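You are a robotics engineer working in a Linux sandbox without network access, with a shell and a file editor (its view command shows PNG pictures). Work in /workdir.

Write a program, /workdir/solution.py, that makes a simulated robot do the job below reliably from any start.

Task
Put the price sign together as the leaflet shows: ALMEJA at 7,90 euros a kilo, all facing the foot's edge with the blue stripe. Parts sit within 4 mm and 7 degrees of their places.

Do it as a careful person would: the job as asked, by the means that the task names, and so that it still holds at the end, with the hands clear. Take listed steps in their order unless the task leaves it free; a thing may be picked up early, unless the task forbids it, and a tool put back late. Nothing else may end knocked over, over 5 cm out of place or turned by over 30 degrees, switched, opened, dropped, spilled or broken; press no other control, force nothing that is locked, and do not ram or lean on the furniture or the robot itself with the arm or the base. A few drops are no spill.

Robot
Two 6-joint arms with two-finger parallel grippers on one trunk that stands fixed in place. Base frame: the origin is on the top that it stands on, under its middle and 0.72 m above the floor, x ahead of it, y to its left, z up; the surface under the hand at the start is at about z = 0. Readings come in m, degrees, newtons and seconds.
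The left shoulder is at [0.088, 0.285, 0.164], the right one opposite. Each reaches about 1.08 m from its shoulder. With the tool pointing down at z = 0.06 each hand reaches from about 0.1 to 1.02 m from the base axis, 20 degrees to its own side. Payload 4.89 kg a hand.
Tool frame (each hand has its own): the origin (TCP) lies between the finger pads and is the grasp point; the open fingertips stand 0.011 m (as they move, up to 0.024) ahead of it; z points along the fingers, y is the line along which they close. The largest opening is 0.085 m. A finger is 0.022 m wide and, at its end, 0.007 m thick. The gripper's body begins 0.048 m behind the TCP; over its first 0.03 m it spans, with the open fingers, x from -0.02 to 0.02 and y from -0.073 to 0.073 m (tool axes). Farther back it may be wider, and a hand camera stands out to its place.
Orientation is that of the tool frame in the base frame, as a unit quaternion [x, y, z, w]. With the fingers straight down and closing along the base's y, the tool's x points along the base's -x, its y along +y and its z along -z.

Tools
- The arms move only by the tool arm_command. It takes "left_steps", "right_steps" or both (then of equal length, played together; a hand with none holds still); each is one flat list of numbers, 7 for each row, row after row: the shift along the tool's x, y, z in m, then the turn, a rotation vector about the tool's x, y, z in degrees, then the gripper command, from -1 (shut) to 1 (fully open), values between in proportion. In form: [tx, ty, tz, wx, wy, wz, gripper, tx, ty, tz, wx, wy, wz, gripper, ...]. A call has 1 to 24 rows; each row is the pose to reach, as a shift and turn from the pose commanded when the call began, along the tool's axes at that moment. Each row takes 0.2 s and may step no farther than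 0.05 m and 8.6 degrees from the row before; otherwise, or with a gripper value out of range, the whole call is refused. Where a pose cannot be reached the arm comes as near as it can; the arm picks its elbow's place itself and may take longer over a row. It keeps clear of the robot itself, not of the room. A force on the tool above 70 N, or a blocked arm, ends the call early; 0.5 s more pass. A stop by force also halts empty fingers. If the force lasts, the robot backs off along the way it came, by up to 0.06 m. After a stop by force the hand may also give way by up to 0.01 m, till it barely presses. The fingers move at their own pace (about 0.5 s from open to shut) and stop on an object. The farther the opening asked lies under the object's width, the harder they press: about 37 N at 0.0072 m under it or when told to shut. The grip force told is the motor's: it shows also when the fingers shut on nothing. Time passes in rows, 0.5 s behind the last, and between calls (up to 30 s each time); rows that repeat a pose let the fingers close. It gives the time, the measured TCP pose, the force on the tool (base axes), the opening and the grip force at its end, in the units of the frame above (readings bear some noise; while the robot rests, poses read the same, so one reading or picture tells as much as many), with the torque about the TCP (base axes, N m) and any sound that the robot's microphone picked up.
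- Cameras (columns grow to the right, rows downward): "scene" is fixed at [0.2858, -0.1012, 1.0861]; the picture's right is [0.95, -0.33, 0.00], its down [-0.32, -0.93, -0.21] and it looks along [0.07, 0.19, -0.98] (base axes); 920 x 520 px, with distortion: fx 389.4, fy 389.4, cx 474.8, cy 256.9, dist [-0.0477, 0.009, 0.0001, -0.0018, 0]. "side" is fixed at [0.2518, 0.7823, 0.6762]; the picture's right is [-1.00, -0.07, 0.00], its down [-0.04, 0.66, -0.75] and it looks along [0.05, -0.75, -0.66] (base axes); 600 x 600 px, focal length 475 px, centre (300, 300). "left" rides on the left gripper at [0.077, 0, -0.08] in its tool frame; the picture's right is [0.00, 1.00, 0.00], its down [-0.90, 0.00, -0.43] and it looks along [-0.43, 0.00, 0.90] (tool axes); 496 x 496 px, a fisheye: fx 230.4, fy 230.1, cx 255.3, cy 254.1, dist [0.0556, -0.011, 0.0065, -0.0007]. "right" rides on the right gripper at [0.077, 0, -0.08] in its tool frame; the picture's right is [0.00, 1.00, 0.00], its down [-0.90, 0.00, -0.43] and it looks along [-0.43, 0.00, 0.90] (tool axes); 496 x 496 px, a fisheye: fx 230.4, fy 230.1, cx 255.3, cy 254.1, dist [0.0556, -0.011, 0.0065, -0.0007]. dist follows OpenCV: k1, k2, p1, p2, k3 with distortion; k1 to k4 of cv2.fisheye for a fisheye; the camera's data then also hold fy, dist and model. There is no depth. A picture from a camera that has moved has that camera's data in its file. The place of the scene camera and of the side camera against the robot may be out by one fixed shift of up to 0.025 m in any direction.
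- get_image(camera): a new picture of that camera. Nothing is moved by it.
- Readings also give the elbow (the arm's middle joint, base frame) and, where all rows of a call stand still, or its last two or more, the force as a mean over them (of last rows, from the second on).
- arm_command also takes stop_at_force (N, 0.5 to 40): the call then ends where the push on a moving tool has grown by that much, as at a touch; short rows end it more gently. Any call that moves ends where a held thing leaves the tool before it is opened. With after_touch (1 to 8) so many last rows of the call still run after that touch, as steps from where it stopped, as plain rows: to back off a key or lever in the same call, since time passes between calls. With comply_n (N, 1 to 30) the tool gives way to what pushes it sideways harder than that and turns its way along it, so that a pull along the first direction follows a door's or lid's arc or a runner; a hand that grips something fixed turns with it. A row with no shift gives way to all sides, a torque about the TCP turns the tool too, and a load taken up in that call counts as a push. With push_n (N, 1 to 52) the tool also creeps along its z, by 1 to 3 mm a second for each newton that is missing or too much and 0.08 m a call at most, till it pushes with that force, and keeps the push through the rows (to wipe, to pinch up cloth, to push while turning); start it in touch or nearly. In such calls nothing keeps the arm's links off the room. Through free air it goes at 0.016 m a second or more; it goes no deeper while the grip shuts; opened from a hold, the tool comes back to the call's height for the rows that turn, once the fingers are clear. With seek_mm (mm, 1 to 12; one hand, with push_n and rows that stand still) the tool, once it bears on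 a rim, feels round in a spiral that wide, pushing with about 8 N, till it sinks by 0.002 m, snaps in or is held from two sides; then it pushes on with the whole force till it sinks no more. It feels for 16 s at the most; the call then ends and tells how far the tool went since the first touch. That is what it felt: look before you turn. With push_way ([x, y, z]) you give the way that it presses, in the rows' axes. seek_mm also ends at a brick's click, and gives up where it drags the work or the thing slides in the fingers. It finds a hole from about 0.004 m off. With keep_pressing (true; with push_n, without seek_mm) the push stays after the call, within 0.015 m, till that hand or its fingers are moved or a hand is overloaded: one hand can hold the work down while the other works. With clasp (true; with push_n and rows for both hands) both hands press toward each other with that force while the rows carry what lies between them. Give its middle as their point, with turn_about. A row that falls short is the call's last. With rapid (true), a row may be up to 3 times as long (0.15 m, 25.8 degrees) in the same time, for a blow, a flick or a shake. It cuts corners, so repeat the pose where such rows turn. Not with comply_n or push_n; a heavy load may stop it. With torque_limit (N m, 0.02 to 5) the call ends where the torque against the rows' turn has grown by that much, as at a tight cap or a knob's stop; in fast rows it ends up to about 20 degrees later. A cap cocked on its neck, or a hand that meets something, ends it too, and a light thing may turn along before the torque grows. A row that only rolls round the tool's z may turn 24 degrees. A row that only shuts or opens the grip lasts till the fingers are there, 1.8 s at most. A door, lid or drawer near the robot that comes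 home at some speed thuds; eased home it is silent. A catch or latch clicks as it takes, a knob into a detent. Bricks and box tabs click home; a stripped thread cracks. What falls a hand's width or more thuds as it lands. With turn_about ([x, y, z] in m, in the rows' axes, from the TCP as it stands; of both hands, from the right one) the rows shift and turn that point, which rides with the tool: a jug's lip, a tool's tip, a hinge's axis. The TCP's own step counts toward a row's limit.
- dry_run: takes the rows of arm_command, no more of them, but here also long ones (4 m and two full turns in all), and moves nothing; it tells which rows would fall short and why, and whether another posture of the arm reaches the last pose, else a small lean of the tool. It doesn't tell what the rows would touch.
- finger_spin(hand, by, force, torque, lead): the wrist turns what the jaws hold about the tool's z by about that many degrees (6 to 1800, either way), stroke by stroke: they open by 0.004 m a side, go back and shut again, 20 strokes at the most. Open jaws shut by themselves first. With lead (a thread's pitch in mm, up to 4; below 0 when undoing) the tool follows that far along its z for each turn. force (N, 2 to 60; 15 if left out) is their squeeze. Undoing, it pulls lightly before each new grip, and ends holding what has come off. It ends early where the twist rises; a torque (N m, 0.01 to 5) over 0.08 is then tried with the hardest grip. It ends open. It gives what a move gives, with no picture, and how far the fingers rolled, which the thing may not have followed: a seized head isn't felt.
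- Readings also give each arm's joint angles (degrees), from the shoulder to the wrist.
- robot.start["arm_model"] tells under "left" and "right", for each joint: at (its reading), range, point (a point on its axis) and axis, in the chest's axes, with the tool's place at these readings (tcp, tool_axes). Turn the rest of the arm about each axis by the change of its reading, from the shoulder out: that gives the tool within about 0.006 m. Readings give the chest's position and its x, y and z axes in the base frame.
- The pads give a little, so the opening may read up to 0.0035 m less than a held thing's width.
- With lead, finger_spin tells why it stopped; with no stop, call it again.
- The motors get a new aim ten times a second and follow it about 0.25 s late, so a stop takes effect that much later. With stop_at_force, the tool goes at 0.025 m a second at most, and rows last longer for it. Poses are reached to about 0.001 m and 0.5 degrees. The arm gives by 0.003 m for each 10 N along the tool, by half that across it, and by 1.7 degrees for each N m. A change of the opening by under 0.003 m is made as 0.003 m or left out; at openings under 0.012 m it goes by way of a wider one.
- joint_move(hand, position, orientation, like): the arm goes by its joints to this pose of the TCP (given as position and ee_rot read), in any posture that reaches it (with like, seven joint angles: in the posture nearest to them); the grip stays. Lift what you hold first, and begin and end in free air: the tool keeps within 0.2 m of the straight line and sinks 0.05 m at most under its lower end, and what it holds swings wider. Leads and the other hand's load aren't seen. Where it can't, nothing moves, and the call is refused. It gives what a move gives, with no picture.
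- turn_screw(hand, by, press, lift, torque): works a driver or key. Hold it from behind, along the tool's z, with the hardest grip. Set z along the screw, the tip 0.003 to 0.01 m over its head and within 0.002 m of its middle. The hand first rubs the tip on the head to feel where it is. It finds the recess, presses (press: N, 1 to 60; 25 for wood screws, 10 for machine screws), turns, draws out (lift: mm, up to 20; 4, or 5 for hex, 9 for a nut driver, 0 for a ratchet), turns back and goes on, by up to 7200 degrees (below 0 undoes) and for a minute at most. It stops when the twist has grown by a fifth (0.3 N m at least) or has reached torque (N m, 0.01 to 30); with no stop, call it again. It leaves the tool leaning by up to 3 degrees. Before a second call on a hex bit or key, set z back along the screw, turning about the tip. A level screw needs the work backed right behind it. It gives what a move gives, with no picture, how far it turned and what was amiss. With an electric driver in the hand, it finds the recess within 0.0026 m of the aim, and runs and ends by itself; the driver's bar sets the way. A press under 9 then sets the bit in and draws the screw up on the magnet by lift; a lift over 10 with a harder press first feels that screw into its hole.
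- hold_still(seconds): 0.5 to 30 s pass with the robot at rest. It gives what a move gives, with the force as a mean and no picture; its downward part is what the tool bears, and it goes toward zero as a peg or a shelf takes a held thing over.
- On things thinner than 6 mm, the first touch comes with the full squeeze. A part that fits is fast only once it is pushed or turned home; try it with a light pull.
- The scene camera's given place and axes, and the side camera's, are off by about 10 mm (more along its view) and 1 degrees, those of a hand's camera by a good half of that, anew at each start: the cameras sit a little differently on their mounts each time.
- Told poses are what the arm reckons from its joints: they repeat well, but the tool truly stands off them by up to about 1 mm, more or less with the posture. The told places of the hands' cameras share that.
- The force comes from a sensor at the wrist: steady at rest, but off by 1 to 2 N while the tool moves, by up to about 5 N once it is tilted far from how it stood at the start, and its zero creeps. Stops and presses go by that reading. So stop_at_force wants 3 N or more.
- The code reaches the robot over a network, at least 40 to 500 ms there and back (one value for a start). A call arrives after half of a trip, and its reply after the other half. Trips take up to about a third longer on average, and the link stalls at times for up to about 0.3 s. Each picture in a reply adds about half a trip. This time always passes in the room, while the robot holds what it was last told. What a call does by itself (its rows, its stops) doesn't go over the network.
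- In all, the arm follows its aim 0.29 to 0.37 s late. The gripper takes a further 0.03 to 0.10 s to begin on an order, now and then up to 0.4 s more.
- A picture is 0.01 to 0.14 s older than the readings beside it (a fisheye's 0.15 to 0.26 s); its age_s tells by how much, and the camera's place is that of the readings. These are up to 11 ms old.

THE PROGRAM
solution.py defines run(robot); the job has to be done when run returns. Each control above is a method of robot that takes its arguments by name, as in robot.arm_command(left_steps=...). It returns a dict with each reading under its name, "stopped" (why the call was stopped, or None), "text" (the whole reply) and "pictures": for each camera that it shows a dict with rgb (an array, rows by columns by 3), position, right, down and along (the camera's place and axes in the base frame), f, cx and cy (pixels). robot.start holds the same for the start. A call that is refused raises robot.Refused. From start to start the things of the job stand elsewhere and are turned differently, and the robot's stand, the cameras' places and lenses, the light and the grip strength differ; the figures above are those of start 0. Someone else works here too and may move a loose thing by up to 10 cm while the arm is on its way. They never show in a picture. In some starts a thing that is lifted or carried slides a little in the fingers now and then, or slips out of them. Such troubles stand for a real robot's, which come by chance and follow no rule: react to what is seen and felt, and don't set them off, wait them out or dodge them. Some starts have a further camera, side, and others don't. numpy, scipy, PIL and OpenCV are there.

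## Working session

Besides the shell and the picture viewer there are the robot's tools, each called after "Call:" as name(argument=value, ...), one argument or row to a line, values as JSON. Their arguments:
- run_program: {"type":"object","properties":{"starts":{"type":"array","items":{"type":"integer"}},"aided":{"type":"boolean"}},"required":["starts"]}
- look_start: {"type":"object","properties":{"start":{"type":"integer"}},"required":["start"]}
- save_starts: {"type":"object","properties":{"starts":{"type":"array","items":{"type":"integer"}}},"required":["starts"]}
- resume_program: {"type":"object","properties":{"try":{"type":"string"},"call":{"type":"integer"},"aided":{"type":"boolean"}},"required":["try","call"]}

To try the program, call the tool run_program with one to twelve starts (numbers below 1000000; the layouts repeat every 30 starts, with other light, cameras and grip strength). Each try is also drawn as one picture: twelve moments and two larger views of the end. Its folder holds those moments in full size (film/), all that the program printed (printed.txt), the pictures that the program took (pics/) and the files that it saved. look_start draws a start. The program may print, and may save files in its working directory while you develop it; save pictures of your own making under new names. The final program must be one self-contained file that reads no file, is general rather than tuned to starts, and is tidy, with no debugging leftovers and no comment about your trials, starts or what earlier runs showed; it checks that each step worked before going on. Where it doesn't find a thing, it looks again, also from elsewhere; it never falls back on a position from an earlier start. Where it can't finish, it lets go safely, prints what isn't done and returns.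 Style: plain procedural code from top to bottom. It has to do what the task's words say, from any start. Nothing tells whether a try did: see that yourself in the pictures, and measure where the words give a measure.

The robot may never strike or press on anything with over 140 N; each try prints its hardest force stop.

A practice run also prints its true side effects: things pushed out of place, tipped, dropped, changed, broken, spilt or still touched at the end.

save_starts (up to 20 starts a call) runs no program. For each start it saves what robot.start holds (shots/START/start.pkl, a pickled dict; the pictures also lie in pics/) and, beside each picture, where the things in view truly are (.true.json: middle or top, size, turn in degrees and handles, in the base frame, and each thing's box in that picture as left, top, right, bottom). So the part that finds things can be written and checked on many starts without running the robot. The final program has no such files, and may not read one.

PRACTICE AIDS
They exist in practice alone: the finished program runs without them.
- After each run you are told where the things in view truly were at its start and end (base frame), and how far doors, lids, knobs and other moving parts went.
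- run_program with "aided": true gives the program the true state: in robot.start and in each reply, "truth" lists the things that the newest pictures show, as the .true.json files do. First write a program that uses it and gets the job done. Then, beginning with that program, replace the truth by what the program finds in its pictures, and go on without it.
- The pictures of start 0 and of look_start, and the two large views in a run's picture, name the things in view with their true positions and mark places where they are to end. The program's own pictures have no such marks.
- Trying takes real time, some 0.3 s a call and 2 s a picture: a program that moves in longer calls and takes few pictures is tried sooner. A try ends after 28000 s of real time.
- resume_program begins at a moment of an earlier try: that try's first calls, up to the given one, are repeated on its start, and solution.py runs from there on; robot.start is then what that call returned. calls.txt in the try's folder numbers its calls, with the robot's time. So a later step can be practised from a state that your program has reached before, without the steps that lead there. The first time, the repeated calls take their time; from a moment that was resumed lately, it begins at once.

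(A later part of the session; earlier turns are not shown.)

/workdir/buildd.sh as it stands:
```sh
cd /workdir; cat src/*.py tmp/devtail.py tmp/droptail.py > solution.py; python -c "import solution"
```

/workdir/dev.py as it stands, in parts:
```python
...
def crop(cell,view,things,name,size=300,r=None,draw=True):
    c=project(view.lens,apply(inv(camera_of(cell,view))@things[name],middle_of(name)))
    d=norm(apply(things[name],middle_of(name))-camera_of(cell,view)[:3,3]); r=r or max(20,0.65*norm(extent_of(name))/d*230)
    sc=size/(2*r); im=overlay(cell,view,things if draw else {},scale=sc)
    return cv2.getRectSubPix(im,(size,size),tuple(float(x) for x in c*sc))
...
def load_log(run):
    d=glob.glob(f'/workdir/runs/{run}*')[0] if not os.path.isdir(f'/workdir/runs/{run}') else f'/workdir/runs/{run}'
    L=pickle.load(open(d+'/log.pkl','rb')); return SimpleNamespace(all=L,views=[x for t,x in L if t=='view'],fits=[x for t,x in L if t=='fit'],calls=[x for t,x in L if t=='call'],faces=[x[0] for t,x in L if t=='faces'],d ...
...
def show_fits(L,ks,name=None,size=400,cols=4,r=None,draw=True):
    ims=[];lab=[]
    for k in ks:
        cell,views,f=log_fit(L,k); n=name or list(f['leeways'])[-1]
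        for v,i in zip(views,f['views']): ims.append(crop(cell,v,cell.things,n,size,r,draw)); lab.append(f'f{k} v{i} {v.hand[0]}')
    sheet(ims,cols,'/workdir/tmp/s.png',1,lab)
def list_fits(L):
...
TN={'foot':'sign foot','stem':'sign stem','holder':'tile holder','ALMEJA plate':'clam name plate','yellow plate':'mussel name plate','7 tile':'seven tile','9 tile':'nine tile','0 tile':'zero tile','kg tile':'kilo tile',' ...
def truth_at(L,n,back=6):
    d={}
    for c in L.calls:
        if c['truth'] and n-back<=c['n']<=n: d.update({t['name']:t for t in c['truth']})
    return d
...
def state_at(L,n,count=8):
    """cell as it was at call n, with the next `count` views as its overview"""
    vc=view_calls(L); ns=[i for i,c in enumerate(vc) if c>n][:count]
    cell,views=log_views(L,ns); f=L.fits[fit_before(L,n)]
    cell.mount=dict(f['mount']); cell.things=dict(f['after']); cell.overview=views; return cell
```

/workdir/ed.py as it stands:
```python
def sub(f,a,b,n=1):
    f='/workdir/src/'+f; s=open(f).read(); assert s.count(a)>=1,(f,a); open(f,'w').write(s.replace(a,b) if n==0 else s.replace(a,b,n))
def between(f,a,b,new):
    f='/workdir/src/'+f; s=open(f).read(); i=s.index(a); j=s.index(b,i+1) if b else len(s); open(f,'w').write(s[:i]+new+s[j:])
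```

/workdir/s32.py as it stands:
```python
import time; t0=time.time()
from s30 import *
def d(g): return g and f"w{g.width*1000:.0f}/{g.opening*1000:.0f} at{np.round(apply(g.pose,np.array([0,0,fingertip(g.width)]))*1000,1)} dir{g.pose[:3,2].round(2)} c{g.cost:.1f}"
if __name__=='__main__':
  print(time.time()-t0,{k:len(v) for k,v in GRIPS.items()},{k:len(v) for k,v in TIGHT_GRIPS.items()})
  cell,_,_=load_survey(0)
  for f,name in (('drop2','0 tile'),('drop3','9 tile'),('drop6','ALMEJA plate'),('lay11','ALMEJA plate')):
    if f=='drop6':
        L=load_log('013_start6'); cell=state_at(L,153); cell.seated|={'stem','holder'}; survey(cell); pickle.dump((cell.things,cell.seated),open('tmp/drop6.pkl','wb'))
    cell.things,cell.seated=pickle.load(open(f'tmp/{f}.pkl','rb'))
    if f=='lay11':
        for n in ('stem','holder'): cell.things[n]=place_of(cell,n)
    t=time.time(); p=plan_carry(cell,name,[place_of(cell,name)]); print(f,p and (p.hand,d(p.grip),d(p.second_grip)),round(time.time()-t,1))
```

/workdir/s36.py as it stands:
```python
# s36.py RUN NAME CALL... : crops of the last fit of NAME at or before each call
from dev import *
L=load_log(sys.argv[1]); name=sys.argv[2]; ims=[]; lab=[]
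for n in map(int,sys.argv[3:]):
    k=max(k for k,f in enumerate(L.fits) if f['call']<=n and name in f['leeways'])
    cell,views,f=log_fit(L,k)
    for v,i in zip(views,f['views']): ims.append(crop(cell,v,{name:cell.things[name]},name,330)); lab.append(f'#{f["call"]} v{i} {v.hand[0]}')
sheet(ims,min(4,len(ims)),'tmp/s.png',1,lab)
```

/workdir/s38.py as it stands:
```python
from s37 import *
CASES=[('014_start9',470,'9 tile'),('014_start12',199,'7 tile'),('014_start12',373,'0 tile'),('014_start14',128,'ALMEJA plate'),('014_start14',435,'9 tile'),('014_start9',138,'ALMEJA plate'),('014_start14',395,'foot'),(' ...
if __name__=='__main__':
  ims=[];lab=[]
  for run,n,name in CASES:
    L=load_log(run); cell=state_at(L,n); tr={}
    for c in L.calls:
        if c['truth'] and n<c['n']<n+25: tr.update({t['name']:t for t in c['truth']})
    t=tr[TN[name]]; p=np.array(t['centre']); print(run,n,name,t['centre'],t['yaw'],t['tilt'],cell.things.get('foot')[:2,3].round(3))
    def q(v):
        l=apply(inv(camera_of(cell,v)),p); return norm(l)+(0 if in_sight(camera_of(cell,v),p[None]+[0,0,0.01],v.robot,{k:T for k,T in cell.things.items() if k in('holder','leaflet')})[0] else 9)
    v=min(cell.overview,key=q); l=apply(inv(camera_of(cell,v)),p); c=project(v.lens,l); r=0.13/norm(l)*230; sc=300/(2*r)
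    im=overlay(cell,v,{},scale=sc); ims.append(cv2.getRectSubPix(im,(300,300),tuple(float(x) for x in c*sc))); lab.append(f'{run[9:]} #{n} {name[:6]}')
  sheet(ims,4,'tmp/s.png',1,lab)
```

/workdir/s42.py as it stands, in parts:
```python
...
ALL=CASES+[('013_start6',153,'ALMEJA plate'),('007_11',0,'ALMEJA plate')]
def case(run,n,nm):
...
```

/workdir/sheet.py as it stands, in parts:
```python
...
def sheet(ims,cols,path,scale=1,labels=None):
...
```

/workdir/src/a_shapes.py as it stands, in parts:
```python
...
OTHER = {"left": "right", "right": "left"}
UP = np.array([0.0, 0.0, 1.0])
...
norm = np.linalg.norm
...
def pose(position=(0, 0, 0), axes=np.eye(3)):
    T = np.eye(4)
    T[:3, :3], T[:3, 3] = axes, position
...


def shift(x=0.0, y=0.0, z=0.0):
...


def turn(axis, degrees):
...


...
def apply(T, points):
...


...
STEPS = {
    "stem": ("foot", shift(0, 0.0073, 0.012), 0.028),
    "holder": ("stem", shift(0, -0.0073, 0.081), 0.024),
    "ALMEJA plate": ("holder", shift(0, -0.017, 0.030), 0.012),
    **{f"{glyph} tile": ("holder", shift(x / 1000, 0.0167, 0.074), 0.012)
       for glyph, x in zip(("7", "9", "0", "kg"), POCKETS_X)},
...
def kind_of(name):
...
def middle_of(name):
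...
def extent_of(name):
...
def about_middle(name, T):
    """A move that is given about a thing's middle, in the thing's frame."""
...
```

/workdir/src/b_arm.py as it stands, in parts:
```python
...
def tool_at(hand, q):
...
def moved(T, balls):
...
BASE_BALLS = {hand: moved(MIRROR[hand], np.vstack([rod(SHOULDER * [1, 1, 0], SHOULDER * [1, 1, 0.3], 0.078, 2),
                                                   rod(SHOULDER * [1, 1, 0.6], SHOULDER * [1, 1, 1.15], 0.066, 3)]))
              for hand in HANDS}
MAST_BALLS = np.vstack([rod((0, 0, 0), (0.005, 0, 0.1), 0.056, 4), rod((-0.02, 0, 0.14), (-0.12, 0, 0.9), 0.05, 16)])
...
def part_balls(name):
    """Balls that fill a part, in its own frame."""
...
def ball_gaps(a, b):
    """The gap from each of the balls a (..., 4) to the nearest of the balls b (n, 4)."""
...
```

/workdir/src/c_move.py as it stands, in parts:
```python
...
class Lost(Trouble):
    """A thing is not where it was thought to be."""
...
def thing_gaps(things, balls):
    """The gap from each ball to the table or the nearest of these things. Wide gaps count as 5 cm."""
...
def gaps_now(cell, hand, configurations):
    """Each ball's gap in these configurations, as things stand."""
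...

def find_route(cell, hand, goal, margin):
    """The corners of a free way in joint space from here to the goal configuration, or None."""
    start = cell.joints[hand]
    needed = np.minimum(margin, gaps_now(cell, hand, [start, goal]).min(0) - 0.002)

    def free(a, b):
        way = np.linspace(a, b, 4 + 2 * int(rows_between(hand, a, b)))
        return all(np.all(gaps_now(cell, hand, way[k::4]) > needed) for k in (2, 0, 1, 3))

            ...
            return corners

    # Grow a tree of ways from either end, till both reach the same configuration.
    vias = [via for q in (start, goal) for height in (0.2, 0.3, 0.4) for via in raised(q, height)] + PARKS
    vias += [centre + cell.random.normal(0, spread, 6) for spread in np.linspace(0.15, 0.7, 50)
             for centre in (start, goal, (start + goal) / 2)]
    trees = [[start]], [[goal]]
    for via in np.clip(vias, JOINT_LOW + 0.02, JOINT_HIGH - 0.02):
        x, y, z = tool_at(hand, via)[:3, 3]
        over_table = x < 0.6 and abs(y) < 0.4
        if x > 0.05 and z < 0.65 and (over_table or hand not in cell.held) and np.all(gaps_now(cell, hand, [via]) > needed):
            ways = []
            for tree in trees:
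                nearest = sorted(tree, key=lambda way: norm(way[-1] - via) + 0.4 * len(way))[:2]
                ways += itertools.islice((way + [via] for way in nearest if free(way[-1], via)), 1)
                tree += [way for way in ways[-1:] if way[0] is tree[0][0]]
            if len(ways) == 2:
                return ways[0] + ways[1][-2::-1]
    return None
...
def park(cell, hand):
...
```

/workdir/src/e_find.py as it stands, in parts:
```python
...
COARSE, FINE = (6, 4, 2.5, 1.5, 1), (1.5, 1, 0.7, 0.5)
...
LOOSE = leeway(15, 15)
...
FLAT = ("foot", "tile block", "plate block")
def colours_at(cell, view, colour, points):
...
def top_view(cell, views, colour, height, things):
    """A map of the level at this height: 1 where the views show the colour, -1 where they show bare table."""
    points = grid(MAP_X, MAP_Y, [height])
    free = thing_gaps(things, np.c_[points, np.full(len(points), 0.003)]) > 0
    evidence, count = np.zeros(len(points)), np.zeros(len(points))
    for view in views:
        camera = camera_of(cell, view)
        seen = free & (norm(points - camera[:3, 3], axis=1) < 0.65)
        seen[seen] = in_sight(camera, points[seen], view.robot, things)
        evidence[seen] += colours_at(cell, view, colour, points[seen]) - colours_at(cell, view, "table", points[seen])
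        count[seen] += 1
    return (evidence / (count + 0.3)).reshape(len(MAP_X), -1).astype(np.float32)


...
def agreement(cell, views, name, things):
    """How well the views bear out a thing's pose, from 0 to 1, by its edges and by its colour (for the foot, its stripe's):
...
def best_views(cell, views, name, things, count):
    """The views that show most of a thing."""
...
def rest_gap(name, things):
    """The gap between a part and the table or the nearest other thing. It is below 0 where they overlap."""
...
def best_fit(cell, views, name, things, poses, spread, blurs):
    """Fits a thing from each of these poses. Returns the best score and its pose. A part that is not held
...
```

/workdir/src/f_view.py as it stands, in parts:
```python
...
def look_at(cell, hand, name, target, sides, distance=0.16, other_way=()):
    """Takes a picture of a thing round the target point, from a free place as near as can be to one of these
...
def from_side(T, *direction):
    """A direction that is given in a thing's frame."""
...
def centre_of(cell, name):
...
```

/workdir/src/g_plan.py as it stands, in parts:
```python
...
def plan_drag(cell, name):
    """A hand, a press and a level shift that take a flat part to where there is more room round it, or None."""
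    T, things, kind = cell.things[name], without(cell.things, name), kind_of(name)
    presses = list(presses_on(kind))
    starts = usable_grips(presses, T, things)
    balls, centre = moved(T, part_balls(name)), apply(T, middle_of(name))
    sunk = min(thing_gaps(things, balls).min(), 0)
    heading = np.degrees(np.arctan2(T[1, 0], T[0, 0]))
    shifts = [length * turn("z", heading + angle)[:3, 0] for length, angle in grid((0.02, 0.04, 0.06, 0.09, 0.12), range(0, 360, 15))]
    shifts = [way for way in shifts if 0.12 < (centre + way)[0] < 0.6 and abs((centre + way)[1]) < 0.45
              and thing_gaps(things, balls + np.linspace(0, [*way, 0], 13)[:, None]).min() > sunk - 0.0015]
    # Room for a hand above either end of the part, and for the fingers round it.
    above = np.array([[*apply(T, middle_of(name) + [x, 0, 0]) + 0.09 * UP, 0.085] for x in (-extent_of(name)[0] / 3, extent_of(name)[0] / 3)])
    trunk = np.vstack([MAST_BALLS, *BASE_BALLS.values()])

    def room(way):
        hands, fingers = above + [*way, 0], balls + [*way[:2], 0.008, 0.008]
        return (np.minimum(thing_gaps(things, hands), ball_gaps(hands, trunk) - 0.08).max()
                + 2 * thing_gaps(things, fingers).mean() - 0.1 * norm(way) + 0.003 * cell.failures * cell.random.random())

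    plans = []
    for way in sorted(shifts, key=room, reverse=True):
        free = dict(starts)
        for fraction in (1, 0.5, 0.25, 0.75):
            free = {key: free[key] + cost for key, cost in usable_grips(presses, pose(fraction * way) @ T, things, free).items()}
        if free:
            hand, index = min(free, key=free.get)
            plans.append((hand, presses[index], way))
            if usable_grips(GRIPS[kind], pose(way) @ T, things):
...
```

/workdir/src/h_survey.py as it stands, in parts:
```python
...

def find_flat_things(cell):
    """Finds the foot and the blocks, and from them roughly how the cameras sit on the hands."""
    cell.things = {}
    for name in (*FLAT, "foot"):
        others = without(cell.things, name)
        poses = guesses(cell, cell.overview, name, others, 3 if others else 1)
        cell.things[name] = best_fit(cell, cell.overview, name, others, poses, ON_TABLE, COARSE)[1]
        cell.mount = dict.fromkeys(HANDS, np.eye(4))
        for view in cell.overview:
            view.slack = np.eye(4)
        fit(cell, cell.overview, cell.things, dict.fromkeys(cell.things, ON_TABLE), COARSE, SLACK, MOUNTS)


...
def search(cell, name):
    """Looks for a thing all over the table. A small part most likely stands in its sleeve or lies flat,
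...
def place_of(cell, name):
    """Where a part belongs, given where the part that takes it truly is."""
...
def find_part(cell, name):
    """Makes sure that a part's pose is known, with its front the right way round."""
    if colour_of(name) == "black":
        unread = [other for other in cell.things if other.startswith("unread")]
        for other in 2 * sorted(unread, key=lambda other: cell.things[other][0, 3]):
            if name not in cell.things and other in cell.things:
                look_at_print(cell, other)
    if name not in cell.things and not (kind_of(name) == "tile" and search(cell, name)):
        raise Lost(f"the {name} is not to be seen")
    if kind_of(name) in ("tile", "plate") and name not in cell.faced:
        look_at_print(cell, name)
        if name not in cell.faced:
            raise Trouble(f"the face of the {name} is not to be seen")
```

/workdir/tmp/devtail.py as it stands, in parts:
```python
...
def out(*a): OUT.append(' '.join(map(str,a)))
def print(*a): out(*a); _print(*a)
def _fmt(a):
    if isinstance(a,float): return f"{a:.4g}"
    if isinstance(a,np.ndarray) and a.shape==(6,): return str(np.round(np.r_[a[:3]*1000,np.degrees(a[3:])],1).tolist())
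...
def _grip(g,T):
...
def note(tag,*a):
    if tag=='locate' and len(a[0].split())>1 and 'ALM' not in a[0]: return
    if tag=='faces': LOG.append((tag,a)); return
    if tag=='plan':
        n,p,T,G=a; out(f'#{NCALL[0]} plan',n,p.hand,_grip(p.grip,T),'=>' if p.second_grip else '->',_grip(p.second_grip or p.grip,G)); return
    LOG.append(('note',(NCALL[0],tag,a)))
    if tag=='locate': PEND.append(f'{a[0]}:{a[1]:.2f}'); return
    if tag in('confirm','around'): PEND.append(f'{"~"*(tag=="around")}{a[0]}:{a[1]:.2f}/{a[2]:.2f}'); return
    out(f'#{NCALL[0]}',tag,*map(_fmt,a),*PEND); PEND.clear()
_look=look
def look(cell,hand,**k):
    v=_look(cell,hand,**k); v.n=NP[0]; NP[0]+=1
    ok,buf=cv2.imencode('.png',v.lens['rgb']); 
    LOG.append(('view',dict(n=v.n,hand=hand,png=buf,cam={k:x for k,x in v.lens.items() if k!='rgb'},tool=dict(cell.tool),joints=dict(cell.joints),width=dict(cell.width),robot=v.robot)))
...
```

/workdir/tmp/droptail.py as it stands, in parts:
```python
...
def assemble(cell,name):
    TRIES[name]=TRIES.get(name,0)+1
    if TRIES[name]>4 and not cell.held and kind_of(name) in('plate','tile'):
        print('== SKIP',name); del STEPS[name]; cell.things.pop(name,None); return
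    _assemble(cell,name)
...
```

```bash
cd /workdir && export OMP_NUM_THREADS=1 && cat > t2.py <<'E'
from s42 import *
import s42
def nt(tag,*a):
    if tag=='locate': print(a[0],round(a[1],2),end='; ')
dev.note=nt
run,n,nm=ALL[1]; cell,tr=case(run,n,nm); t=tr[TN[nm]]; print(list(cell.things))
cell.things.pop(nm); oth=dict(cell.things)
T=shift(*t['centre'])@turn('z',t['yaw'])@turn('x',-90)@pose(-middle_of(nm))
for TT in (T,T@about_middle(nm,turn('y',180))):
    s,B=best_fit(cell,cell.overview,nm,oth,[TT],LOOSE,COARSE); tt=dict(oth,**{nm:B}); print(s,agreement(cell,best_views(cell,cell.overview,nm,tt,4),nm,tt),rest_gap(nm,tt))
ims=[]
for h in (0.006,0.018):
    m=top_view(cell,cell.overview,'black',h,oth); ims.append(cv2.resize(np.uint8(np.clip(128+127*m[50:120,190:260],0,255)),(280,280),interpolation=0)[...,None].repeat(3,2))
vs=best_views(cell,cell.overview,nm,tt,3)
for v in vs: ims.append(crop(cell,v,tt,nm,280,45,False))
sheet(ims,5,'tmp/s.png',1)
E
python t2.py
```

```text
foot 0.61; tile block 0.76; plate block 0.69; leaflet 0.68; yellow plate 0.68; unread 0 tile 0.55; kg tile 0.68; ALMEJA plate 0.84; 2 tile 0.36; 0 tile 0.62; 4 tile 0.6; unread 1 tile 0.09; 7 tile 0; 7 tile 0.08; 7 tile 0.39; ['foot', 'tile block', 'plate block', 'leaflet', 'holder', 'yellow plate', 'unread 0 tile', 'kg tile', 'stem', 'ALMEJA plate', '2 tile', '0 tile', '4 tile', '7 tile']
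0.5209969016089211 namespace(whole=np.float64(0.5271850991530459), least=np.float64(0.5148813422878921), score=np.float64(0.5209969016089211), points=np.float64(138.6)) -0.0016952757882415558
0.3514074539386978 namespace(whole=np.float64(0.3729478344117481), least=np.float64(0.34421732770562385), score=np.float64(0.3582947207744086), points=np.float64(156.60000000000002)) -0.0021034281008697744
```

View /workdir/tmp/s.png

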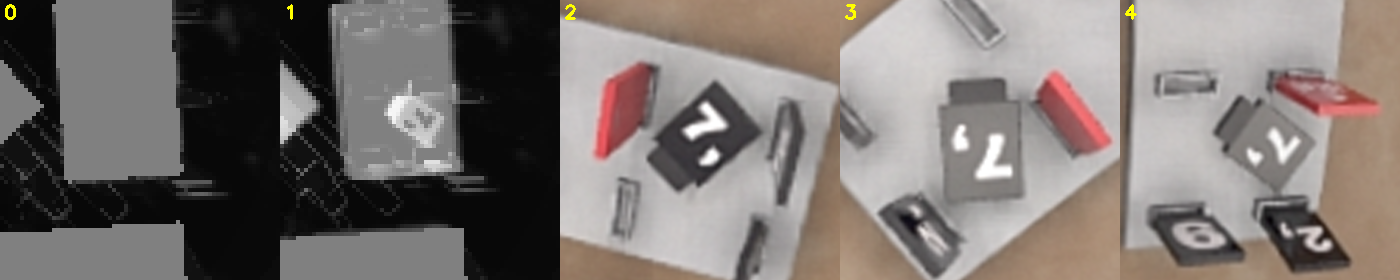

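```bash
cd /workdir && export OMP_NUM_THREADS=1 && python - <<'E'
from ed import *
sub('e_find.py','''    """A map of the level at this height: 1 where the views show the colour, -1 where they show bare table."""''','''    """A map of the level at this height: 1 where the views show the colour. For the pale colours, bare table is -1."""''')
sub('e_find.py','''        evidence[seen] += colours_at(cell, view, colour, points[seen]) - colours_at(cell, view, "table", points[seen])
''','''        evidence[seen] += colours_at(cell, view, colour, points[seen])
        if colour in ("grey", "white"):
            evidence[seen] -= colours_at(cell, view, "table", points[seen])
''')
sub('h_survey.py','''    if name not in cell.things and not (kind_of(name) == "tile" and search(cell, name)):
        raise Lost(f"the {name} is not to be seen")
''','''    if name not in cell.things and not search(cell, name):
        look_closer(cell)
        if not search(cell, name):
            raise Lost(f"the {name} is not to be seen")
''')
sub('h_survey.py','''def find_flat_things(cell):''','''def look_closer(cell):
    """Adds slanting looks at the foot and the blocks to the overview."""
    for name, azimuth in zip(2 * FLAT, cell.random.uniform(0, 360) + np.repeat([0, 180], 3)):
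        hand = "left" if centre_of(cell, name)[1] + 0.1 * np.sin(np.radians(azimuth)) > 0 else "right"
        park(cell, OTHER[hand])
        cell.overview.append(look_at(cell, hand, name, centre_of(cell, name), [from_side(turn("z", azimuth), 1, 0, 1.2)], 0.27))


def find_flat_things(cell):''')
between('g_plan.py','    shifts = [way for way in shifts if 0.12','    plans = []','''    ends = {index: balls[:, :2] + way[:2] for index, way in enumerate(shifts)}
    shifts = [way for index, way in enumerate(shifts) if np.all(np.abs(ends[index] - TABLE_MIDDLE) < TABLE_REACH)
              and thing_gaps(things, balls + np.linspace(0, [*way, 0], 13)[:, None]).min() > sunk - 0.0015]
    over_ends = np.c_[apply(T, middle_of(name) + np.outer((-1, 1), extent_of(name) * [0.35, 0, 0])) + 0.09 * UP, [0.085] * 2]
    trunk = np.vstack([MAST_BALLS, *BASE_BALLS.values()])

    def room(way):
        """For a hand above either end of the part, and for the fingers round it."""
        hands, fingers = over_ends + [*way, 0], balls + [*way[:2], 0.008, 0.008]
        return (np.minimum(thing_gaps(things, hands), ball_gaps(hands, trunk) - 0.08).max()
                + 2 * thing_gaps(things, fingers).mean() - 0.3 * norm(way) + 0.003 * cell.failures * cell.random.random())

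''')
sub('g_plan.py','''    ends = {index: balls[:, :2] + way[:2] for index, way in enumerate(shifts)}
    shifts = [way for index, way in enumerate(shifts) if np.all(np.abs(ends[index] - TABLE_MIDDLE) < TABLE_REACH)''','''    shifts = [way for way in shifts if over_table(balls[:, :3] + way)''')
sub('g_plan.py','''    balls, centre = moved(T, part_balls(name)), apply(T, middle_of(name))
''','''    balls = moved(T, part_balls(name))
''')
sub('c_move.py','''        x, y, z = tool_at(hand, via)[:3, 3]
        over_table = x < 0.6 and abs(y) < 0.4
        if x > 0.05 and z < 0.65 and (over_table or hand not in cell.held) and np.all(gaps_now(cell, hand, [via]) > needed):''','''        place = tool_at(hand, via)[:3, 3]
        allowed = place[0] > 0.05 and place[2] < 0.65 and (hand not in cell.held or over_table(place))
        if allowed and np.all(gaps_now(cell, hand, [via]) > needed):''')
sub('c_move.py','''def find_route(''','''def over_table(points):
    return np.all((points[..., 0] < 0.62) & (np.abs(points[..., 1]) < 0.46))


def find_route(''')
E
sh build.sh; (python s42.py 0 1 2 3 4 > tmp/a.txt 2>&1 &  python s42.py 5 7 8 9 > tmp/b.txt 2>&1; wait); cat tmp/a.txt tmp/b.txt | cut -c1-260
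```

```text
0 014_start9 9 tile ['0.00', '0.19', '0.49'] err [-1.  1.  0.] 25s drag ('right', 'w0/0 at[ 3.3  6.9 29.2] dir[ 0.5  -0.71 -0.5 ] c0.0', array([ 0.085, -0.031,  0.   ])) then ('right', 'w41/53 at[ 0.  -1.2 22. ] dir[ 0.   -0.87 -0.5 ] c0.9') 10s
1 014_start12 7 tile ['0.00', '0.23', '0.55'] err [ 0. -0. -1.] 15s drag ('left', 'w0/0 at[ 0.   3.5 32.5] dir[ 0. -1.  0.] c0.0', array([0.001, 0.12 , 0.   ])) then ('left', 'w41/53 at[ 0.   1.2 22. ] dir[ 0.   -0.5  -0.87] c0.5') 6s
2 014_start12 0 tile ['0.00', '0.50', '0.55'] err [-0. -0.  0.] 15s drag ('left', 'w0/0 at[ 4.4  5.3 13. ] dir[ 0.42 -0.91  0.  ] c0.6', array([0.113, 0.04 , 0.   ])) then ('left', 'w41/53 at[ 0.  -1.2 22. ] dir[ 0.   -0.97  0.26] c2.2') 6s
3 014_start14 ALMEJA plate ['0.18', '0.25', '0.73'] err [ 1. -1.  2.] 11s drag ('right', 'w0/0 at[ 0.   7.2 31.5] dir[ 0.   -0.91  0.42] c0.0', array([ 0.007, -0.12 , -0.   ])) then ('right', 'w46/58 at[ 0.  -1.2 23. ] dir[-0.71 -0.71  0.  ] c0.8') 10s
4 014_start14 9 tile NOT FOUND ['0.00', '0.18', '0.28']
5 014_start9 ALMEJA plate ['0.32', '0.44', '0.65'] err [-1.  1.  1.] 11s plan right w6/18 at[ 0.  0. 25.] dir[ 0.26  0.   -0.97] c0.2 => None 3s
7 014_start9 0 tile ['0.00', '0.65'] err [-0.  1.  0.] 17s plan right w41/53 at[ 0.  -1.2 54. ] dir[ 0. -1.  0.] c2.4 => w6/18 at[ 0.  0. 44.] dir[ 0.  0. -1.] c0.2 3s
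8 013_start6 ALMEJA plate ['0.19', '0.21', '0.87'] err [-2. -1.  1.] 11s drag ('right', 'w0/0 at[-0.  -7.2 31.5] dir[0.   0.91 0.42] c0.0', array([-0.01,  0.12,  0.  ])) then ('right', 'w46/58 at[ 0.   1.2 23. ] dir[-0.5   0.87  0.  ] c1.0') 10s
9 007_11 ALMEJA plate ['0.21', '0.25', '0.85'] err [-2.  0.  2.] 42s drag ('right', 'w0/0 at[ 0.  -5.3 27.4] dir[0.   0.91 0.42] c0.0', array([ 0.003, -0.09 ,  0.   ])) then ('right', 'w46/58 at[ 0.   1.2 23. ] dir[0. 1. 0.] c1.2') 9s
```

```bash
cd /workdir && export OMP_NUM_THREADS=1 && sed -i 's/TRIES\[name\]>4/TRIES[name]>7/' tmp/droptail.py && python - <<'E'
s=open('tmp/devtail.py').read()
s=s.replace("""def print(*a): out(*a); _print(*a)""","""def print(*a):
    out(*a)
    if 'SOUND' not in str(a[0]) and 'test drop' not in str(a[0]) and 'left the tool' not in str(a): _print(*[str(x).replace('Trying again: ','') for x in a])""")
s=s.replace("_grip(p.second_grip or p.grip,G)); return","_grip(p.second_grip or p.grip,place_of(CELL[0],n) if STEPS[n][0] in CELL[0].seated else G)); return")
s=s.replace("_look=look\ndef look(cell,hand,**k):\n","_look=look\ndef look(cell,hand,**k):\n    CELL[:]=[cell]\n")
open('tmp/devtail.py','w').write(s)
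E
sh buildd.sh
```

```text
(no output)
```

Call:
run_program(
  starts=[15,11,16,17],
  aided=true,
)

```text
start 15: the program ran to its end; ended at 1948 s after 665 calls; force stops 0; side effects: none; picture: runs/016_start15/film.png
truly, at the start (base frame, m): sign foot middle [0.338, 0.072, 0.02], turned -12.0 degrees; sign stem middle [0.421, -0.09, 0.006], turned -121.0 degrees; tile holder middle [0.125, -0.149, 0.043], turned 121.0 degrees; clam name plate middle [0.35, -0.28, 0.033], turned -98.0 degrees; seven tile middle [0.373, 0.239, 0.044], turned -70.0 degrees; nine tile middle [0.453, 0.268, 0.044], turned -70.0 degrees; zero tile middle [0.268, 0.28, 0.044], turned -70.0 degrees; kilo tile middle [0.348, 0.309, 0.044], turned -70.0 degrees; two tile middle [0.428, 0.337, 0.044], turned -70.0 degrees; leaflet middle [0.616, 0.029, 0.133], turned -91.0 degrees; tile block middle [0.361, 0.274, 0.011], turned -70.0 degrees; four tile middle [0.293, 0.21, 0.044], turned -70.0 degrees
truly, at the end (base frame, m): sign foot middle [0.338, 0.072, 0.02], turned -12.0 degrees; sign stem middle [0.34, 0.079, 0.065], turned 168.0 degrees; tile holder middle [0.338, 0.072, 0.136], turned -12.0 degrees; clam name plate middle [0.335, 0.056, 0.146], turned -12.0 degrees; seven tile middle [0.276, 0.103, 0.199], turned -12.0 degrees; nine tile middle [0.32, 0.094, 0.199], turned -12.0 degrees; zero tile middle [0.363, 0.084, 0.199], turned -12.0 degrees; kilo tile middle [0.408, 0.074, 0.199], turned -13.0 degrees; two tile middle [0.428, 0.337, 0.044], turned -70.0 degrees; tile block middle [0.361, 0.274, 0.011], turned -70.0 degrees; mussel name plate middle [0.266, -0.268, 0.033], turned -98.0 degrees; four tile middle [0.293, 0.21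, 0.044], turned -71.0 degrees; plate block middle [0.256, -0.267, 0.02], turned -98.0 degrees
the left hand did not get the stem.
the foot has been moved.
the foot has been moved.
the foot has been moved.
the foot has been moved.
there was no good grip on the 9 tile.
there was no good grip on the kg tile.
The sign is put together.
cpu 204 pics 195 calls 665

start 11: the program ran to its end; ended at 979 s after 362 calls; force stops 0; side effects: ps clam is still touched; picture: runs/016_start11/film.png
truly, at the start (base frame, m): sign foot middle [0.395, -0.057, 0.02], turned -51.0 degrees; sign stem middle [0.218, -0.138, 0.006], turned -90.0 degrees; tile holder middle [0.33, -0.359, 0.034], turned -103.0 degrees; clam name plate middle [0.468, -0.282, 0.019], turned -88.0 degrees; seven tile middle [0.243, 0.119, 0.044], turned -85.0 degrees; nine tile middle [0.328, 0.127, 0.044], turned -85.0 degrees; zero tile middle [0.151, 0.185, 0.044], turned -85.0 degrees; kilo tile middle [0.236, 0.192, 0.044], turned -85.0 degrees; leaflet middle [0.611, -0.032, 0.133], turned -90.0 degrees; mussel name plate middle [0.421, -0.27, 0.018], turned -88.0 degrees; two tile middle [0.321, 0.2, 0.044], turned -85.0 degrees; plate block middle [0.389, -0.293, 0.02], turned -88.0 degrees; tile block middle [0.24, 0.156, 0.011], turned -85.0 degrees
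truly, at the end (base frame, m): sign foot middle [0.395, -0.057, 0.02], turned -51.0 degrees; sign stem middle [0.401, -0.052, 0.065], turned -50.0 degrees; tile holder middle [0.396, -0.056, 0.136], turned -50.0 degrees; clam name plate middle [0.501, -0.437, 0.312], turned 159.0 degrees; seven tile middle [0.243, 0.119, 0.044], turned -85.0 degrees; nine tile middle [0.328, 0.127, 0.044], turned -85.0 degrees; zero tile middle [0.151, 0.185, 0.044], turned -85.0 degrees; kilo tile middle [0.236, 0.192, 0.044], turned -85.0 degrees; mussel name plate middle [0.42, -0.27, 0.018], turned -88.0 degrees; plate block middle [0.39, -0.293, 0.02], turned -88.0 degrees; two tile middle [0.321, 0.2, 0.044], turned -85.0 degrees
there was no good grip on the ALMEJA plate.
the foot is not to be seen.
the foot is not to be seen.
the foot is not to be seen.
the foot is not to be seen.
the foot is not to be seen.
the foot is not to be seen.
the foot is not to be seen.
the foot is not to be seen.
the ALMEJA plate is not to be seen.
the foot is not to be seen.
Not done: ALMEJA plate, 7 tile, 9 tile, 0 tile, kg tile.
cpu 161 pics 128 calls 362

start 16: the program ran to its end; ended at 2117 s after 788 calls; force stops 0; side effects: none; picture: runs/016_start16/film.png
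truly, at the start (base frame, m): sign foot middle [0.344, 0.002, 0.02], turned -146.0 degrees; sign stem middle [0.294, -0.154, 0.006], turned -81.0 degrees; tile holder middle [0.145, -0.255, 0.043], turned -76.0 degrees; clam name plate middle [0.406, -0.367, 0.033], turned -106.0 degrees; seven tile middle [0.291, 0.165, 0.044], turned -98.0 degrees; nine tile middle [0.375, 0.153, 0.044], turned -98.0 degrees; zero tile middle [0.217, 0.251, 0.044], turned -98.0 degrees; kilo tile middle [0.302, 0.239, 0.044], turned -98.0 degrees; leaflet middle [0.593, 0.084, 0.133], turned -90.0 degrees; two tile middle [0.386, 0.226, 0.044], turned -98.0 degrees; mussel name plate middle [0.324, -0.344, 0.033], turned -106.0 degrees; plate block middle [0.315, -0.341, 0.02], turned -106.0 degrees; tile block middle [0.296, 0.202, 0.011], turned -98.0 degrees
truly, at the end (base frame, m): sign foot middle [0.344, 0.002, 0.02], turned -146.0 degrees; sign stem middle [0.349, -0.004, 0.065], turned 34.0 degrees; tile holder middle [0.345, 0.002, 0.136], turned -146.0 degrees; clam name plate middle [0.335, 0.016, 0.146], turned -146.0 degrees; seven tile middle [0.409, 0.025, 0.211], turned 34.0 degrees; nine tile middle [0.373, 0.0, 0.199], turned -146.0 degrees; zero tile middle [0.335, -0.025, 0.199], turned -147.0 degrees; kilo tile middle [0.299, -0.05, 0.199], turned -147.0 degrees; mussel name plate middle [0.321, -0.343, 0.033], turned -106.0 degrees; two tile middle [0.394, 0.209, 0.044], turned -101.0 degrees; plate block middle [0.312, -0.34, 0.02], turned -106.0 degrees; leaflet middle [0.593, 0.084, 0.133], turned -90.0 degrees
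there was no good grip on the ALMEJA plate.
the 7 tile is not where it should be.
there was no good grip on the 9 tile.
there was no good grip on the 9 tile.
the 0 tile is not where it should be.
the kg tile is not where it should be.
the 7 tile does not sit well.
the foot has been moved.
the 7 tile has slid in the fingers.
the 7 tile did not go in.
the ALMEJA plate does not sit well.
The sign is put together.
cpu 319 pics 239 calls 788

start 17: the program ran to its end; ended at 3700 s after 1185 calls; force stops 0; side effects: none; picture: runs/016_start17/film.png
truly, at the start (base frame, m): sign foot middle [0.292, 0.038, 0.02], turned 169.0 degrees; sign stem middle [0.341, -0.072, 0.006], turned -87.0 degrees; tile holder middle [0.114, -0.185, 0.043], turned -94.0 degrees; clam name plate middle [0.352, -0.285, 0.033], turned -98.0 degrees; seven tile middle [0.38, 0.163, 0.044], turned -88.0 degrees; nine tile middle [0.465, 0.166, 0.044], turned -88.0 degrees; zero tile middle [0.293, 0.234, 0.044], turned -88.0 degrees; kilo tile middle [0.378, 0.237, 0.044], turned -88.0 degrees; two tile middle [0.463, 0.24, 0.044], turned -88.0 degrees; leaflet middle [0.615, 0.057, 0.133], turned -88.0 degrees; tile block middle [0.379, 0.2, 0.011], turned -88.0 degrees; four tile middle [0.295, 0.16, 0.044], turned -88.0 degrees
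truly, at the end (base frame, m): sign foot middle [0.292, 0.038, 0.02], turned 169.0 degrees; sign stem middle [0.29, 0.031, 0.065], turned -11.0 degrees; tile holder middle [0.291, 0.037, 0.136], turned 168.0 degrees; clam name plate middle [0.293, -0.307, 0.013], turned -95.0 degrees; seven tile middle [0.38, 0.163, 0.044], turned -88.0 degrees; nine tile middle [0.465, 0.166, 0.044], turned -88.0 degrees; zero tile middle [0.265, 0.025, 0.199], turned 168.0 degrees; kilo tile middle [0.378, 0.237, 0.044], turned -88.0 degrees; two tile middle [0.463, 0.24, 0.044], turned -88.0 degrees; mussel name plate middle [0.259, -0.277, 0.033], turned -96.0 degrees; tile block middle [0.379, 0.2, 0.011], turned -88.0 degrees; plate block middle [0.249, -0.277, 0.02], turned -96.0 degrees
the stem is not where it should be.
the foot has been moved.
the foot has been moved.
the stem slipped out of the right hand.
the right hand did not get the stem.
the right hand did not get the stem.
the left hand did not get the stem.
the ALMEJA plate slipped out of the right hand.
the ALMEJA plate slipped out of the right hand.
the ALMEJA plate is not where it should be.
the ALMEJA plate is not where it should be.
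the ALMEJA plate is out of reach.
the ALMEJA plate is out of reach.
== SKIP ALMEJA plate
the 7 tile is out of reach.
the 7 tile is out of reach.
the 7 tile is out of reach.
the 7 tile is out of reach.
the 7 tile is out of reach.
the 7 tile is out of reach.
the 7 tile is out of reach.
== SKIP 7 tile
row 1 steps farther than a row can; nothing moved.
the 9 tile is not to be seen.
the 9 tile is not to be seen.
the 9 tile is not to be seen.
the 9 tile is not to be seen.
the 9 tile is not to be seen.
the 9 tile is not to be seen.
== SKIP 9 tile
the kg tile is out of reach.
the kg tile is out of reach.
the kg tile is out of reach.
the kg tile is out of reach.
the kg tile is out of reach.
the kg tile is out of reach.
the kg tile is out of reach.
== SKIP kg tile
The sign is put together.
cpu 535 pics 403 calls 1184
```

```bash
cd /workdir && f(){ cut -c1-$2 runs/$1/notes.txt | grep -v "SOUND\|TROUBLE$\| aim \| held \| figure "; }; f 016_start11 190 | sed -n '10,42p'; echo ======; f 016_start15 200 | sed -n '1,26p'
```

```text
#102 high holder [1.8, 2.0, 70.9, -0.2, -0.0, 0.6] holder:0.54/0.51 foot:0.74/0.71 ~tile block:0.52/0.39 ~plate block:0.62/0.42 ~foot:0.74/0.71
#108 low holder [-1.0, -2.1, 31.5, -0.3, -0.1, 0.1] holder:0.60/0.53 foot:0.73/0.69
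#114 done holder [-0.2, -0.3, 1.7, -0.6, 0.0, -0.6] foot:0.72/0.69 holder:0.66/0.64
#117 print yellow plate 1.242 ALMEJA plate:0.92/0.93
#117 print ALMEJA plate 1.095
#117 drag ALMEJA plate right [ 0.004 -0.09  -0.   ] 8.784
Trying again: there was no good grip on the ALMEJA plate.
#141 plan ALMEJA plate right w46 at[ 0 -1 23] lean17 => w6 at[-35   0  25] lean15
#148 closed ALMEJA plate 0.001236 0.0451 0.046 foot:0.61 leaflet:0.65 ALMEJA plate:0.88 ALMEJA plate:0.90/0.90 ~plate block:0.57/0.49
== TEST DROP ALMEJA plate
Trying again: test drop ALMEJA plate.
#172 TROUBLE foot:0.48 foot:0.00 foot:0.11
Trying again: the foot is not to be seen.
#190 TROUBLE foot:0.44 foot:0.00 foot:0.08
Trying again: the foot is not to be seen.
#210 TROUBLE foot:0.40 foot:0.00 foot:0.05
Trying again: the foot is not to be seen.
#229 TROUBLE foot:0.47 foot:0.00 foot:0.06
Trying again: the foot is not to be seen.
#248 TROUBLE foot:0.48 foot:0.00 foot:0.08
Trying again: the foot is not to be seen.
#269 TROUBLE foot:0.32 foot:0.00 foot:0.32
Trying again: the foot is not to be seen.
#288 TROUBLE foot:0.41 foot:0.00 foot:0.05
Trying again: the foot is not to be seen.
#307 TROUBLE foot:0.46 foot:0.00 foot:0.06
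Trying again: the foot is not to be seen.
#343 TROUBLE foot:0.37 foot:0.00 foot:0.38 leaflet:0.47 leaflet:0.00 leaflet:0.46 ALMEJA plate:0.00 ALMEJA plate:0.07 ALMEJA plate:0.14 ALMEJA plate:0.22 ALMEJA plate:0.07 ALMEJA plate:0.14 
Trying again: the ALMEJA plate is not to be seen.
#360 TROUBLE foot:0.50 foot:0.00 foot:0.07
Trying again: the foot is not to be seen.
Not done: ALMEJA plate, 7 tile, 9 tile, 0 tile, kg tile.
cpu 161 pics 128 calls 362
======
#32 plan stem left w24 at[ 0 -2 52] lean15 -> w24 at[ 0 -2 52] lean75
#41 closed stem 0.0008757 0 0.024 foot:0.75 leaflet:0.00 leaflet:0.66 holder:0.00 holder:0.75 ALMEJA plate:0.66 stem:0.00 stem:0.66 foot:0.70/0.63 stem:0.74/0.45 ~foot:0.59/0.51
Trying again: the left hand did not get the stem.
#62 plan stem right w24 at[ 0 -2 52] lean0 => w12 at[ 0  0 85] lean0
#69 closed stem 0.001111 0.0241 0.024 foot:0.74 leaflet:0.64 holder:0.74 ALMEJA plate:0.63 stem:0.02 stem:0.00 stem:0.73 stem:0.76/0.78 ~foot:0.65/0.51
#82 closed stem 0.0003476 0.0123 0.012 stem:0.33/0.25
#92 high stem [-0.2, -3.7, 69.6, -1.5, 0.1, -1.1] stem:0.42/0.36 foot:0.70/0.69 ~tile block:0.62/0.52 ~foot:0.70/0.68
#101 low stem [0.1, 1.2, 35.4, 0.2, 0.5, 1.0] stem:0.48/0.42 foot:0.64/0.56
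#107 done stem [0.2, 1.0, 1.6, 0.2, -0.0, 0.3] foot:0.63/0.55 stem:0.40/0.36
#107 plan holder right w13 at[ 0 17 60] lean15 -> w13 at[ 0 17 60] lean15
#115 closed holder 0.000617 0.0133 0.013 holder:0.77/0.74 ~plate block:0.76/0.80 ~holder:0.76/0.73
#123 high holder [0.4, -1.9, 70.9, -0.2, -0.1, -0.3] holder:0.71/0.66 foot:0.57/0.52 ~tile block:0.63/0.50 ~plate block:0.73/0.56 ~foot:0.57/0.52
#130 low holder [-0.3, 1.0, 29.9, 0.0, 0.0, -0.2] holder:0.73/0.68 foot:0.57/0.51
#136 done holder [-0.2, -0.7, 0.9, -0.5, 0.0, 0.1] foot:0.60/0.57 holder:0.73/0.72
#140 print yellow plate 1.475 ALMEJA plate:0.83/0.74
#140 print ALMEJA plate 2.013
#140 plan ALMEJA plate right w6 at[ 0  0 25] lean2 -> w6 at[ 0  0 25] lean1
#147 closed ALMEJA plate 0.0002603 0.0059 0.006 ALMEJA plate:0.81/0.84 ~plate block:0.79/0.82
== TEST DROP ALMEJA plate
Trying again: test drop ALMEJA plate.
#172 print ALMEJA plate 2.194 foot:0.71 leaflet:0.65 ALMEJA plate:0.00 ALMEJA plate:0.24 ALMEJA plate:0.24 ALMEJA plate:0.87 ALMEJA plate:0.94/0.96
#172 plan ALMEJA plate right w46 at[-67  -4  23] lean30 => w6 at[ 0  0 25] lean1
#181 closed ALMEJA plate 0.0007869 0.0469 0.04639 ALMEJA plate:0.91/0.91 ~plate block:0.59/0.42
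#195 closed ALMEJA plate 0.0008342 0.0059 0.006 ALMEJA plate:0.88/0.88
#204 high ALMEJA plate [0.4, -3.8, 72.0, -4.6, -0.3, 0.3] ALMEJA plate:0.69/0.56 holder:0.70/0.71 ~tile block:0.60/0.55 ~plate block:0.55/0.42 ~foot:0.70/0.70 ~holder:0.70/0.71
#211 low ALMEJA plate [-0.3, 3.1, 17.8, 4.0, 0.0, 0.0] ALMEJA plate:0.85/0.75 holder:0.71/0.64
```

```bash
cd /workdir && f(){ cut -c1-$2 runs/$1/notes.txt | grep -v "SOUND\|TROUBLE$\| held \| figure "; }; f 016_start16 170 | grep -n "" | awk -F: '$1>=1' | grep -i "7 tile\|final\|Trying\|drag" | cut -c1-175 | head -60
```

```text
19:Trying again: test drop ALMEJA plate.
21:#138 drag ALMEJA plate right [0.027 0.117 0.   ] 26.48
22:Trying again: there was no good grip on the ALMEJA plate.
36:#209 plan 7 tile left w6 at[ 0  0 44] lean0 -> w6 at[ 0  0 44] lean0
37:#216 closed 7 tile 0.0008897 0.006 0.006 7 tile:0.52/0.48 ~foot:0.56/0.42 ~tile block:0.66/0.57
38:== TEST DROP 7 tile
39:Trying again: test drop 7 tile.
40:#243 TROUBLE foot:0.72 leaflet:0.65 ALMEJA plate:0.68 7 tile:0.26/0.15
41:Trying again: the 7 tile is not where it should be.
42:#266 print 7 tile 33.23 foot:0.62 leaflet:0.56 ALMEJA plate:0.81 7 tile:0.33/0.26
43:#266 plan 7 tile left w6 at[ 0  0 44] lean16 -> w6 at[ 0  0 44] lean0
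44:#272 closed 7 tile 0.000353 0.006 0.006 7 tile:0.34/0.21 ~foot:0.52/0.35 ~plate block:0.53/0.54 ~tile block:0.66/0.65
45:#279 high 7 tile [3.1, -0.5, 77.8, -0.1, -1.7, -0.7] 7 tile:0.44/0.36 holder:0.59/0.57 ~foot:0.57/0.53 ~holder:0.59/0.58 ~plate block:0.63/0.55 ~tile block:0.66/0.55
46:#286 low 7 tile [-0.4, 0.5, 6.1, -0.0, -0.4, -0.5] 7 tile:0.58/0.54 holder:0.63/0.60
48:#292 done 7 tile [0.3, 0.2, -1.3, -0.7, -0.2, 0.6] holder:0.64/0.63 7 tile:0.57/0.28
52:Trying again: test drop 9 tile.
54:#326 drag 9 tile left [-0.018 -0.057  0.   ] 22.39
55:Trying again: there was no good grip on the 9 tile.
57:#355 drag 9 tile left [-0.02  -0.056  0.   ] 16.73
58:Trying again: there was no good grip on the 9 tile.
69:Trying again: the 0 tile is not where it should be.
73:Trying again: test drop 0 tile.
84:Trying again: the kg tile is not where it should be.
88:Trying again: test drop kg tile.
98:#623 final ALMEJA plate [-0.2, -0.8, 1.3, 1.0, -0.3, -0.2]
99:#623 print 7 tile 43.11 7 tile:0.50/0.26
100:#623 final 7 tile [1.0, 3.6, -3.1, -0.2, -0.2, 3.3]
101:Trying again: the 7 tile does not sit well.
102:#641 plan 7 tile left w6 at[ 0  0 44] lean1 -> w6 at[ 0  0 44] lean0
103:#647 closed 7 tile 0.0007924 0.006 0.006 foot:0.61 leaflet:0.67 ALMEJA plate:0.68 7 tile:0.51/0.37 ~foot:0.72/0.74 ~holder:0.55/0.55 ~tile block:0.58/0.47
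104:#653 TROUBLE 7 tile:0.45/0.33 holder:0.60/0.59 ~foot:0.11/0.11
105:Trying again: the foot has been moved.
106:#671 plan 7 tile left w6 at[-2  1 42] lean0 -> w6 at[-2  1 42] lean0
107:#676 high 7 tile [0.2, 0.0, 81.2, 0.1, 0.5, 0.4] 7 tile:0.40/0.33 holder:0.60/0.60 ~foot:0.59/0.54 ~holder:0.60/0.60 ~plate block:0.41/0.37 ~tile block:0.65/0.55
108:Trying again: the 7 tile has slid in the fingers.
109:#695 plan 7 tile left w6 at[-2  0 32] lean0 -> w6 at[-2  0 32] lean0
110:#700 high 7 tile [1.7, 0.2, 73.0, -0.2, -0.4, -0.3] 7 tile:0.38/0.36 holder:0.60/0.60 ~foot:0.59/0.54 ~holder:0.59/0.59 ~plate block:0.42/0.38 ~tile block:0.65/0.55
111:#706 low 7 tile [-0.7, -0.9, 15.8, -0.9, -0.0, -0.5] 7 tile:0.47/0.42 holder:0.62/0.61
130:Trying again: the 7 tile did not go in.
131:#734 plan 7 tile left w6 at[-2  0 32] lean1 -> w6 at[-2  0 32] lean1
132:#738 high 7 tile [0.8, 0.6, 69.8, 0.7, 0.2, -0.5] 7 tile:0.37/0.29 holder:0.56/0.55 ~foot:0.60/0.55 ~holder:0.56/0.57 ~tile block:0.65/0.54
133:#744 low 7 tile [-0.6, 0.9, 9.6, -0.5, -0.1, -0.4] 7 tile:0.48/0.38 holder:0.62/0.59
135:#750 done 7 tile [1.2, 0.3, -1.3, 0.2, 0.1, -0.5] holder:0.58/0.58 7 tile:0.55/0.31
137:#758 final ALMEJA plate [-1.1, -14.4, 9.4, -4.5, -0.3, -0.4]
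138:Trying again: the ALMEJA plate does not sit well.
141:#787 final ALMEJA plate [-0.3, -1.1, 1.7, 1.5, -0.2, -0.2]
142:#787 print 7 tile 41.88 7 tile:0.49/0.29
143:#787 final 7 tile [1.1, 2.2, -2.2, 0.2, -0.0, 2.8]
144:#787 final 9 tile [0.3, -1.7, -0.7, -0.9, 0.1, 0.6] 9 tile:0.40/0.38
145:#787 final 0 tile [0.4, 2.3, -0.9, 0.4, 0.3, 1.4] 0 tile:0.44/0.43
146:#787 final kg tile [0.3, 1.0, -0.4, 0.3, -0.3, -1.8] kg tile:0.78/0.79
```

```bash
cd /workdir && export OMP_NUM_THREADS=1 && python s36.py 016_start16 "7 tile" 243 266 286 758 && cp tmp/s.png tmp/s1.png && cat > t2.py <<'E'
from s42 import *
L=load_log('016_start11')
for c in L.calls[146:156]:
    if c['k']!='get_image': print(c['n'],rd(c['text'],'right_position'),rd(c['text'],'right_gripper_width'))
cell=state_at(L,152); cell.seated|={'stem','holder'}; print(truth_at(L,172,20)['clam name plate'])
print([round(agreement(cell,[v],'foot',cell.things).score,2) for v in cell.overview],[round(agreement(cell,[v],'holder',cell.things).score,2) for v in cell.overview])
vs=best_views(cell,cell.overview,'foot',cell.things,4)
sheet([crop(cell,v,cell.things,'foot',330) for v in vs],4,'tmp/s.png',1)
a=cv2.imread('tmp/s1.png'); b=cv2.imread('tmp/s.png'); cv2.imwrite('tmp/s.png',np.vstack([a,b]))
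E
python t2.py
```

```text
147 [0.4629, -0.3694, 0.0413] 0.0575
148 [0.4633, -0.3696, 0.0414] 0.0451
149 [0.4632, -0.3697, 0.0609] 0.0451
150 [0.4633, -0.3697, 0.1112] 0.0451
151 [0.461, -0.3713, 0.1712] 0.0451
152 [0.461, -0.3713, 0.171] 0.0451
153 [0.461, -0.3713, 0.171] 0.0451
154 [0.4426, -0.2847, 0.3205] 0.0456
156 [0.2889, -0.0476, 0.3191] 0.0451
{'name': 'clam name plate', 'centre': [0.497, -0.437, 0.317], 'size': [0.17, 0.006, 0.046], 'yaw': 159.0, 'tilt': 89, 'foot_top_z': [0.314, 0.321]}
[np.float64(0.52), np.float64(0.03), np.float64(0.09), np.float64(0.36), np.float64(0.27), np.float64(0.52), np.float64(0.69), np.float64(0.0)] [np.float64(0.65), np.float64(0.01), np.float64(0.46), np.float64(0.43), np.float64(0.0), np.float64(0.52), np.float64(0.5), np.float64(0.0)]
```

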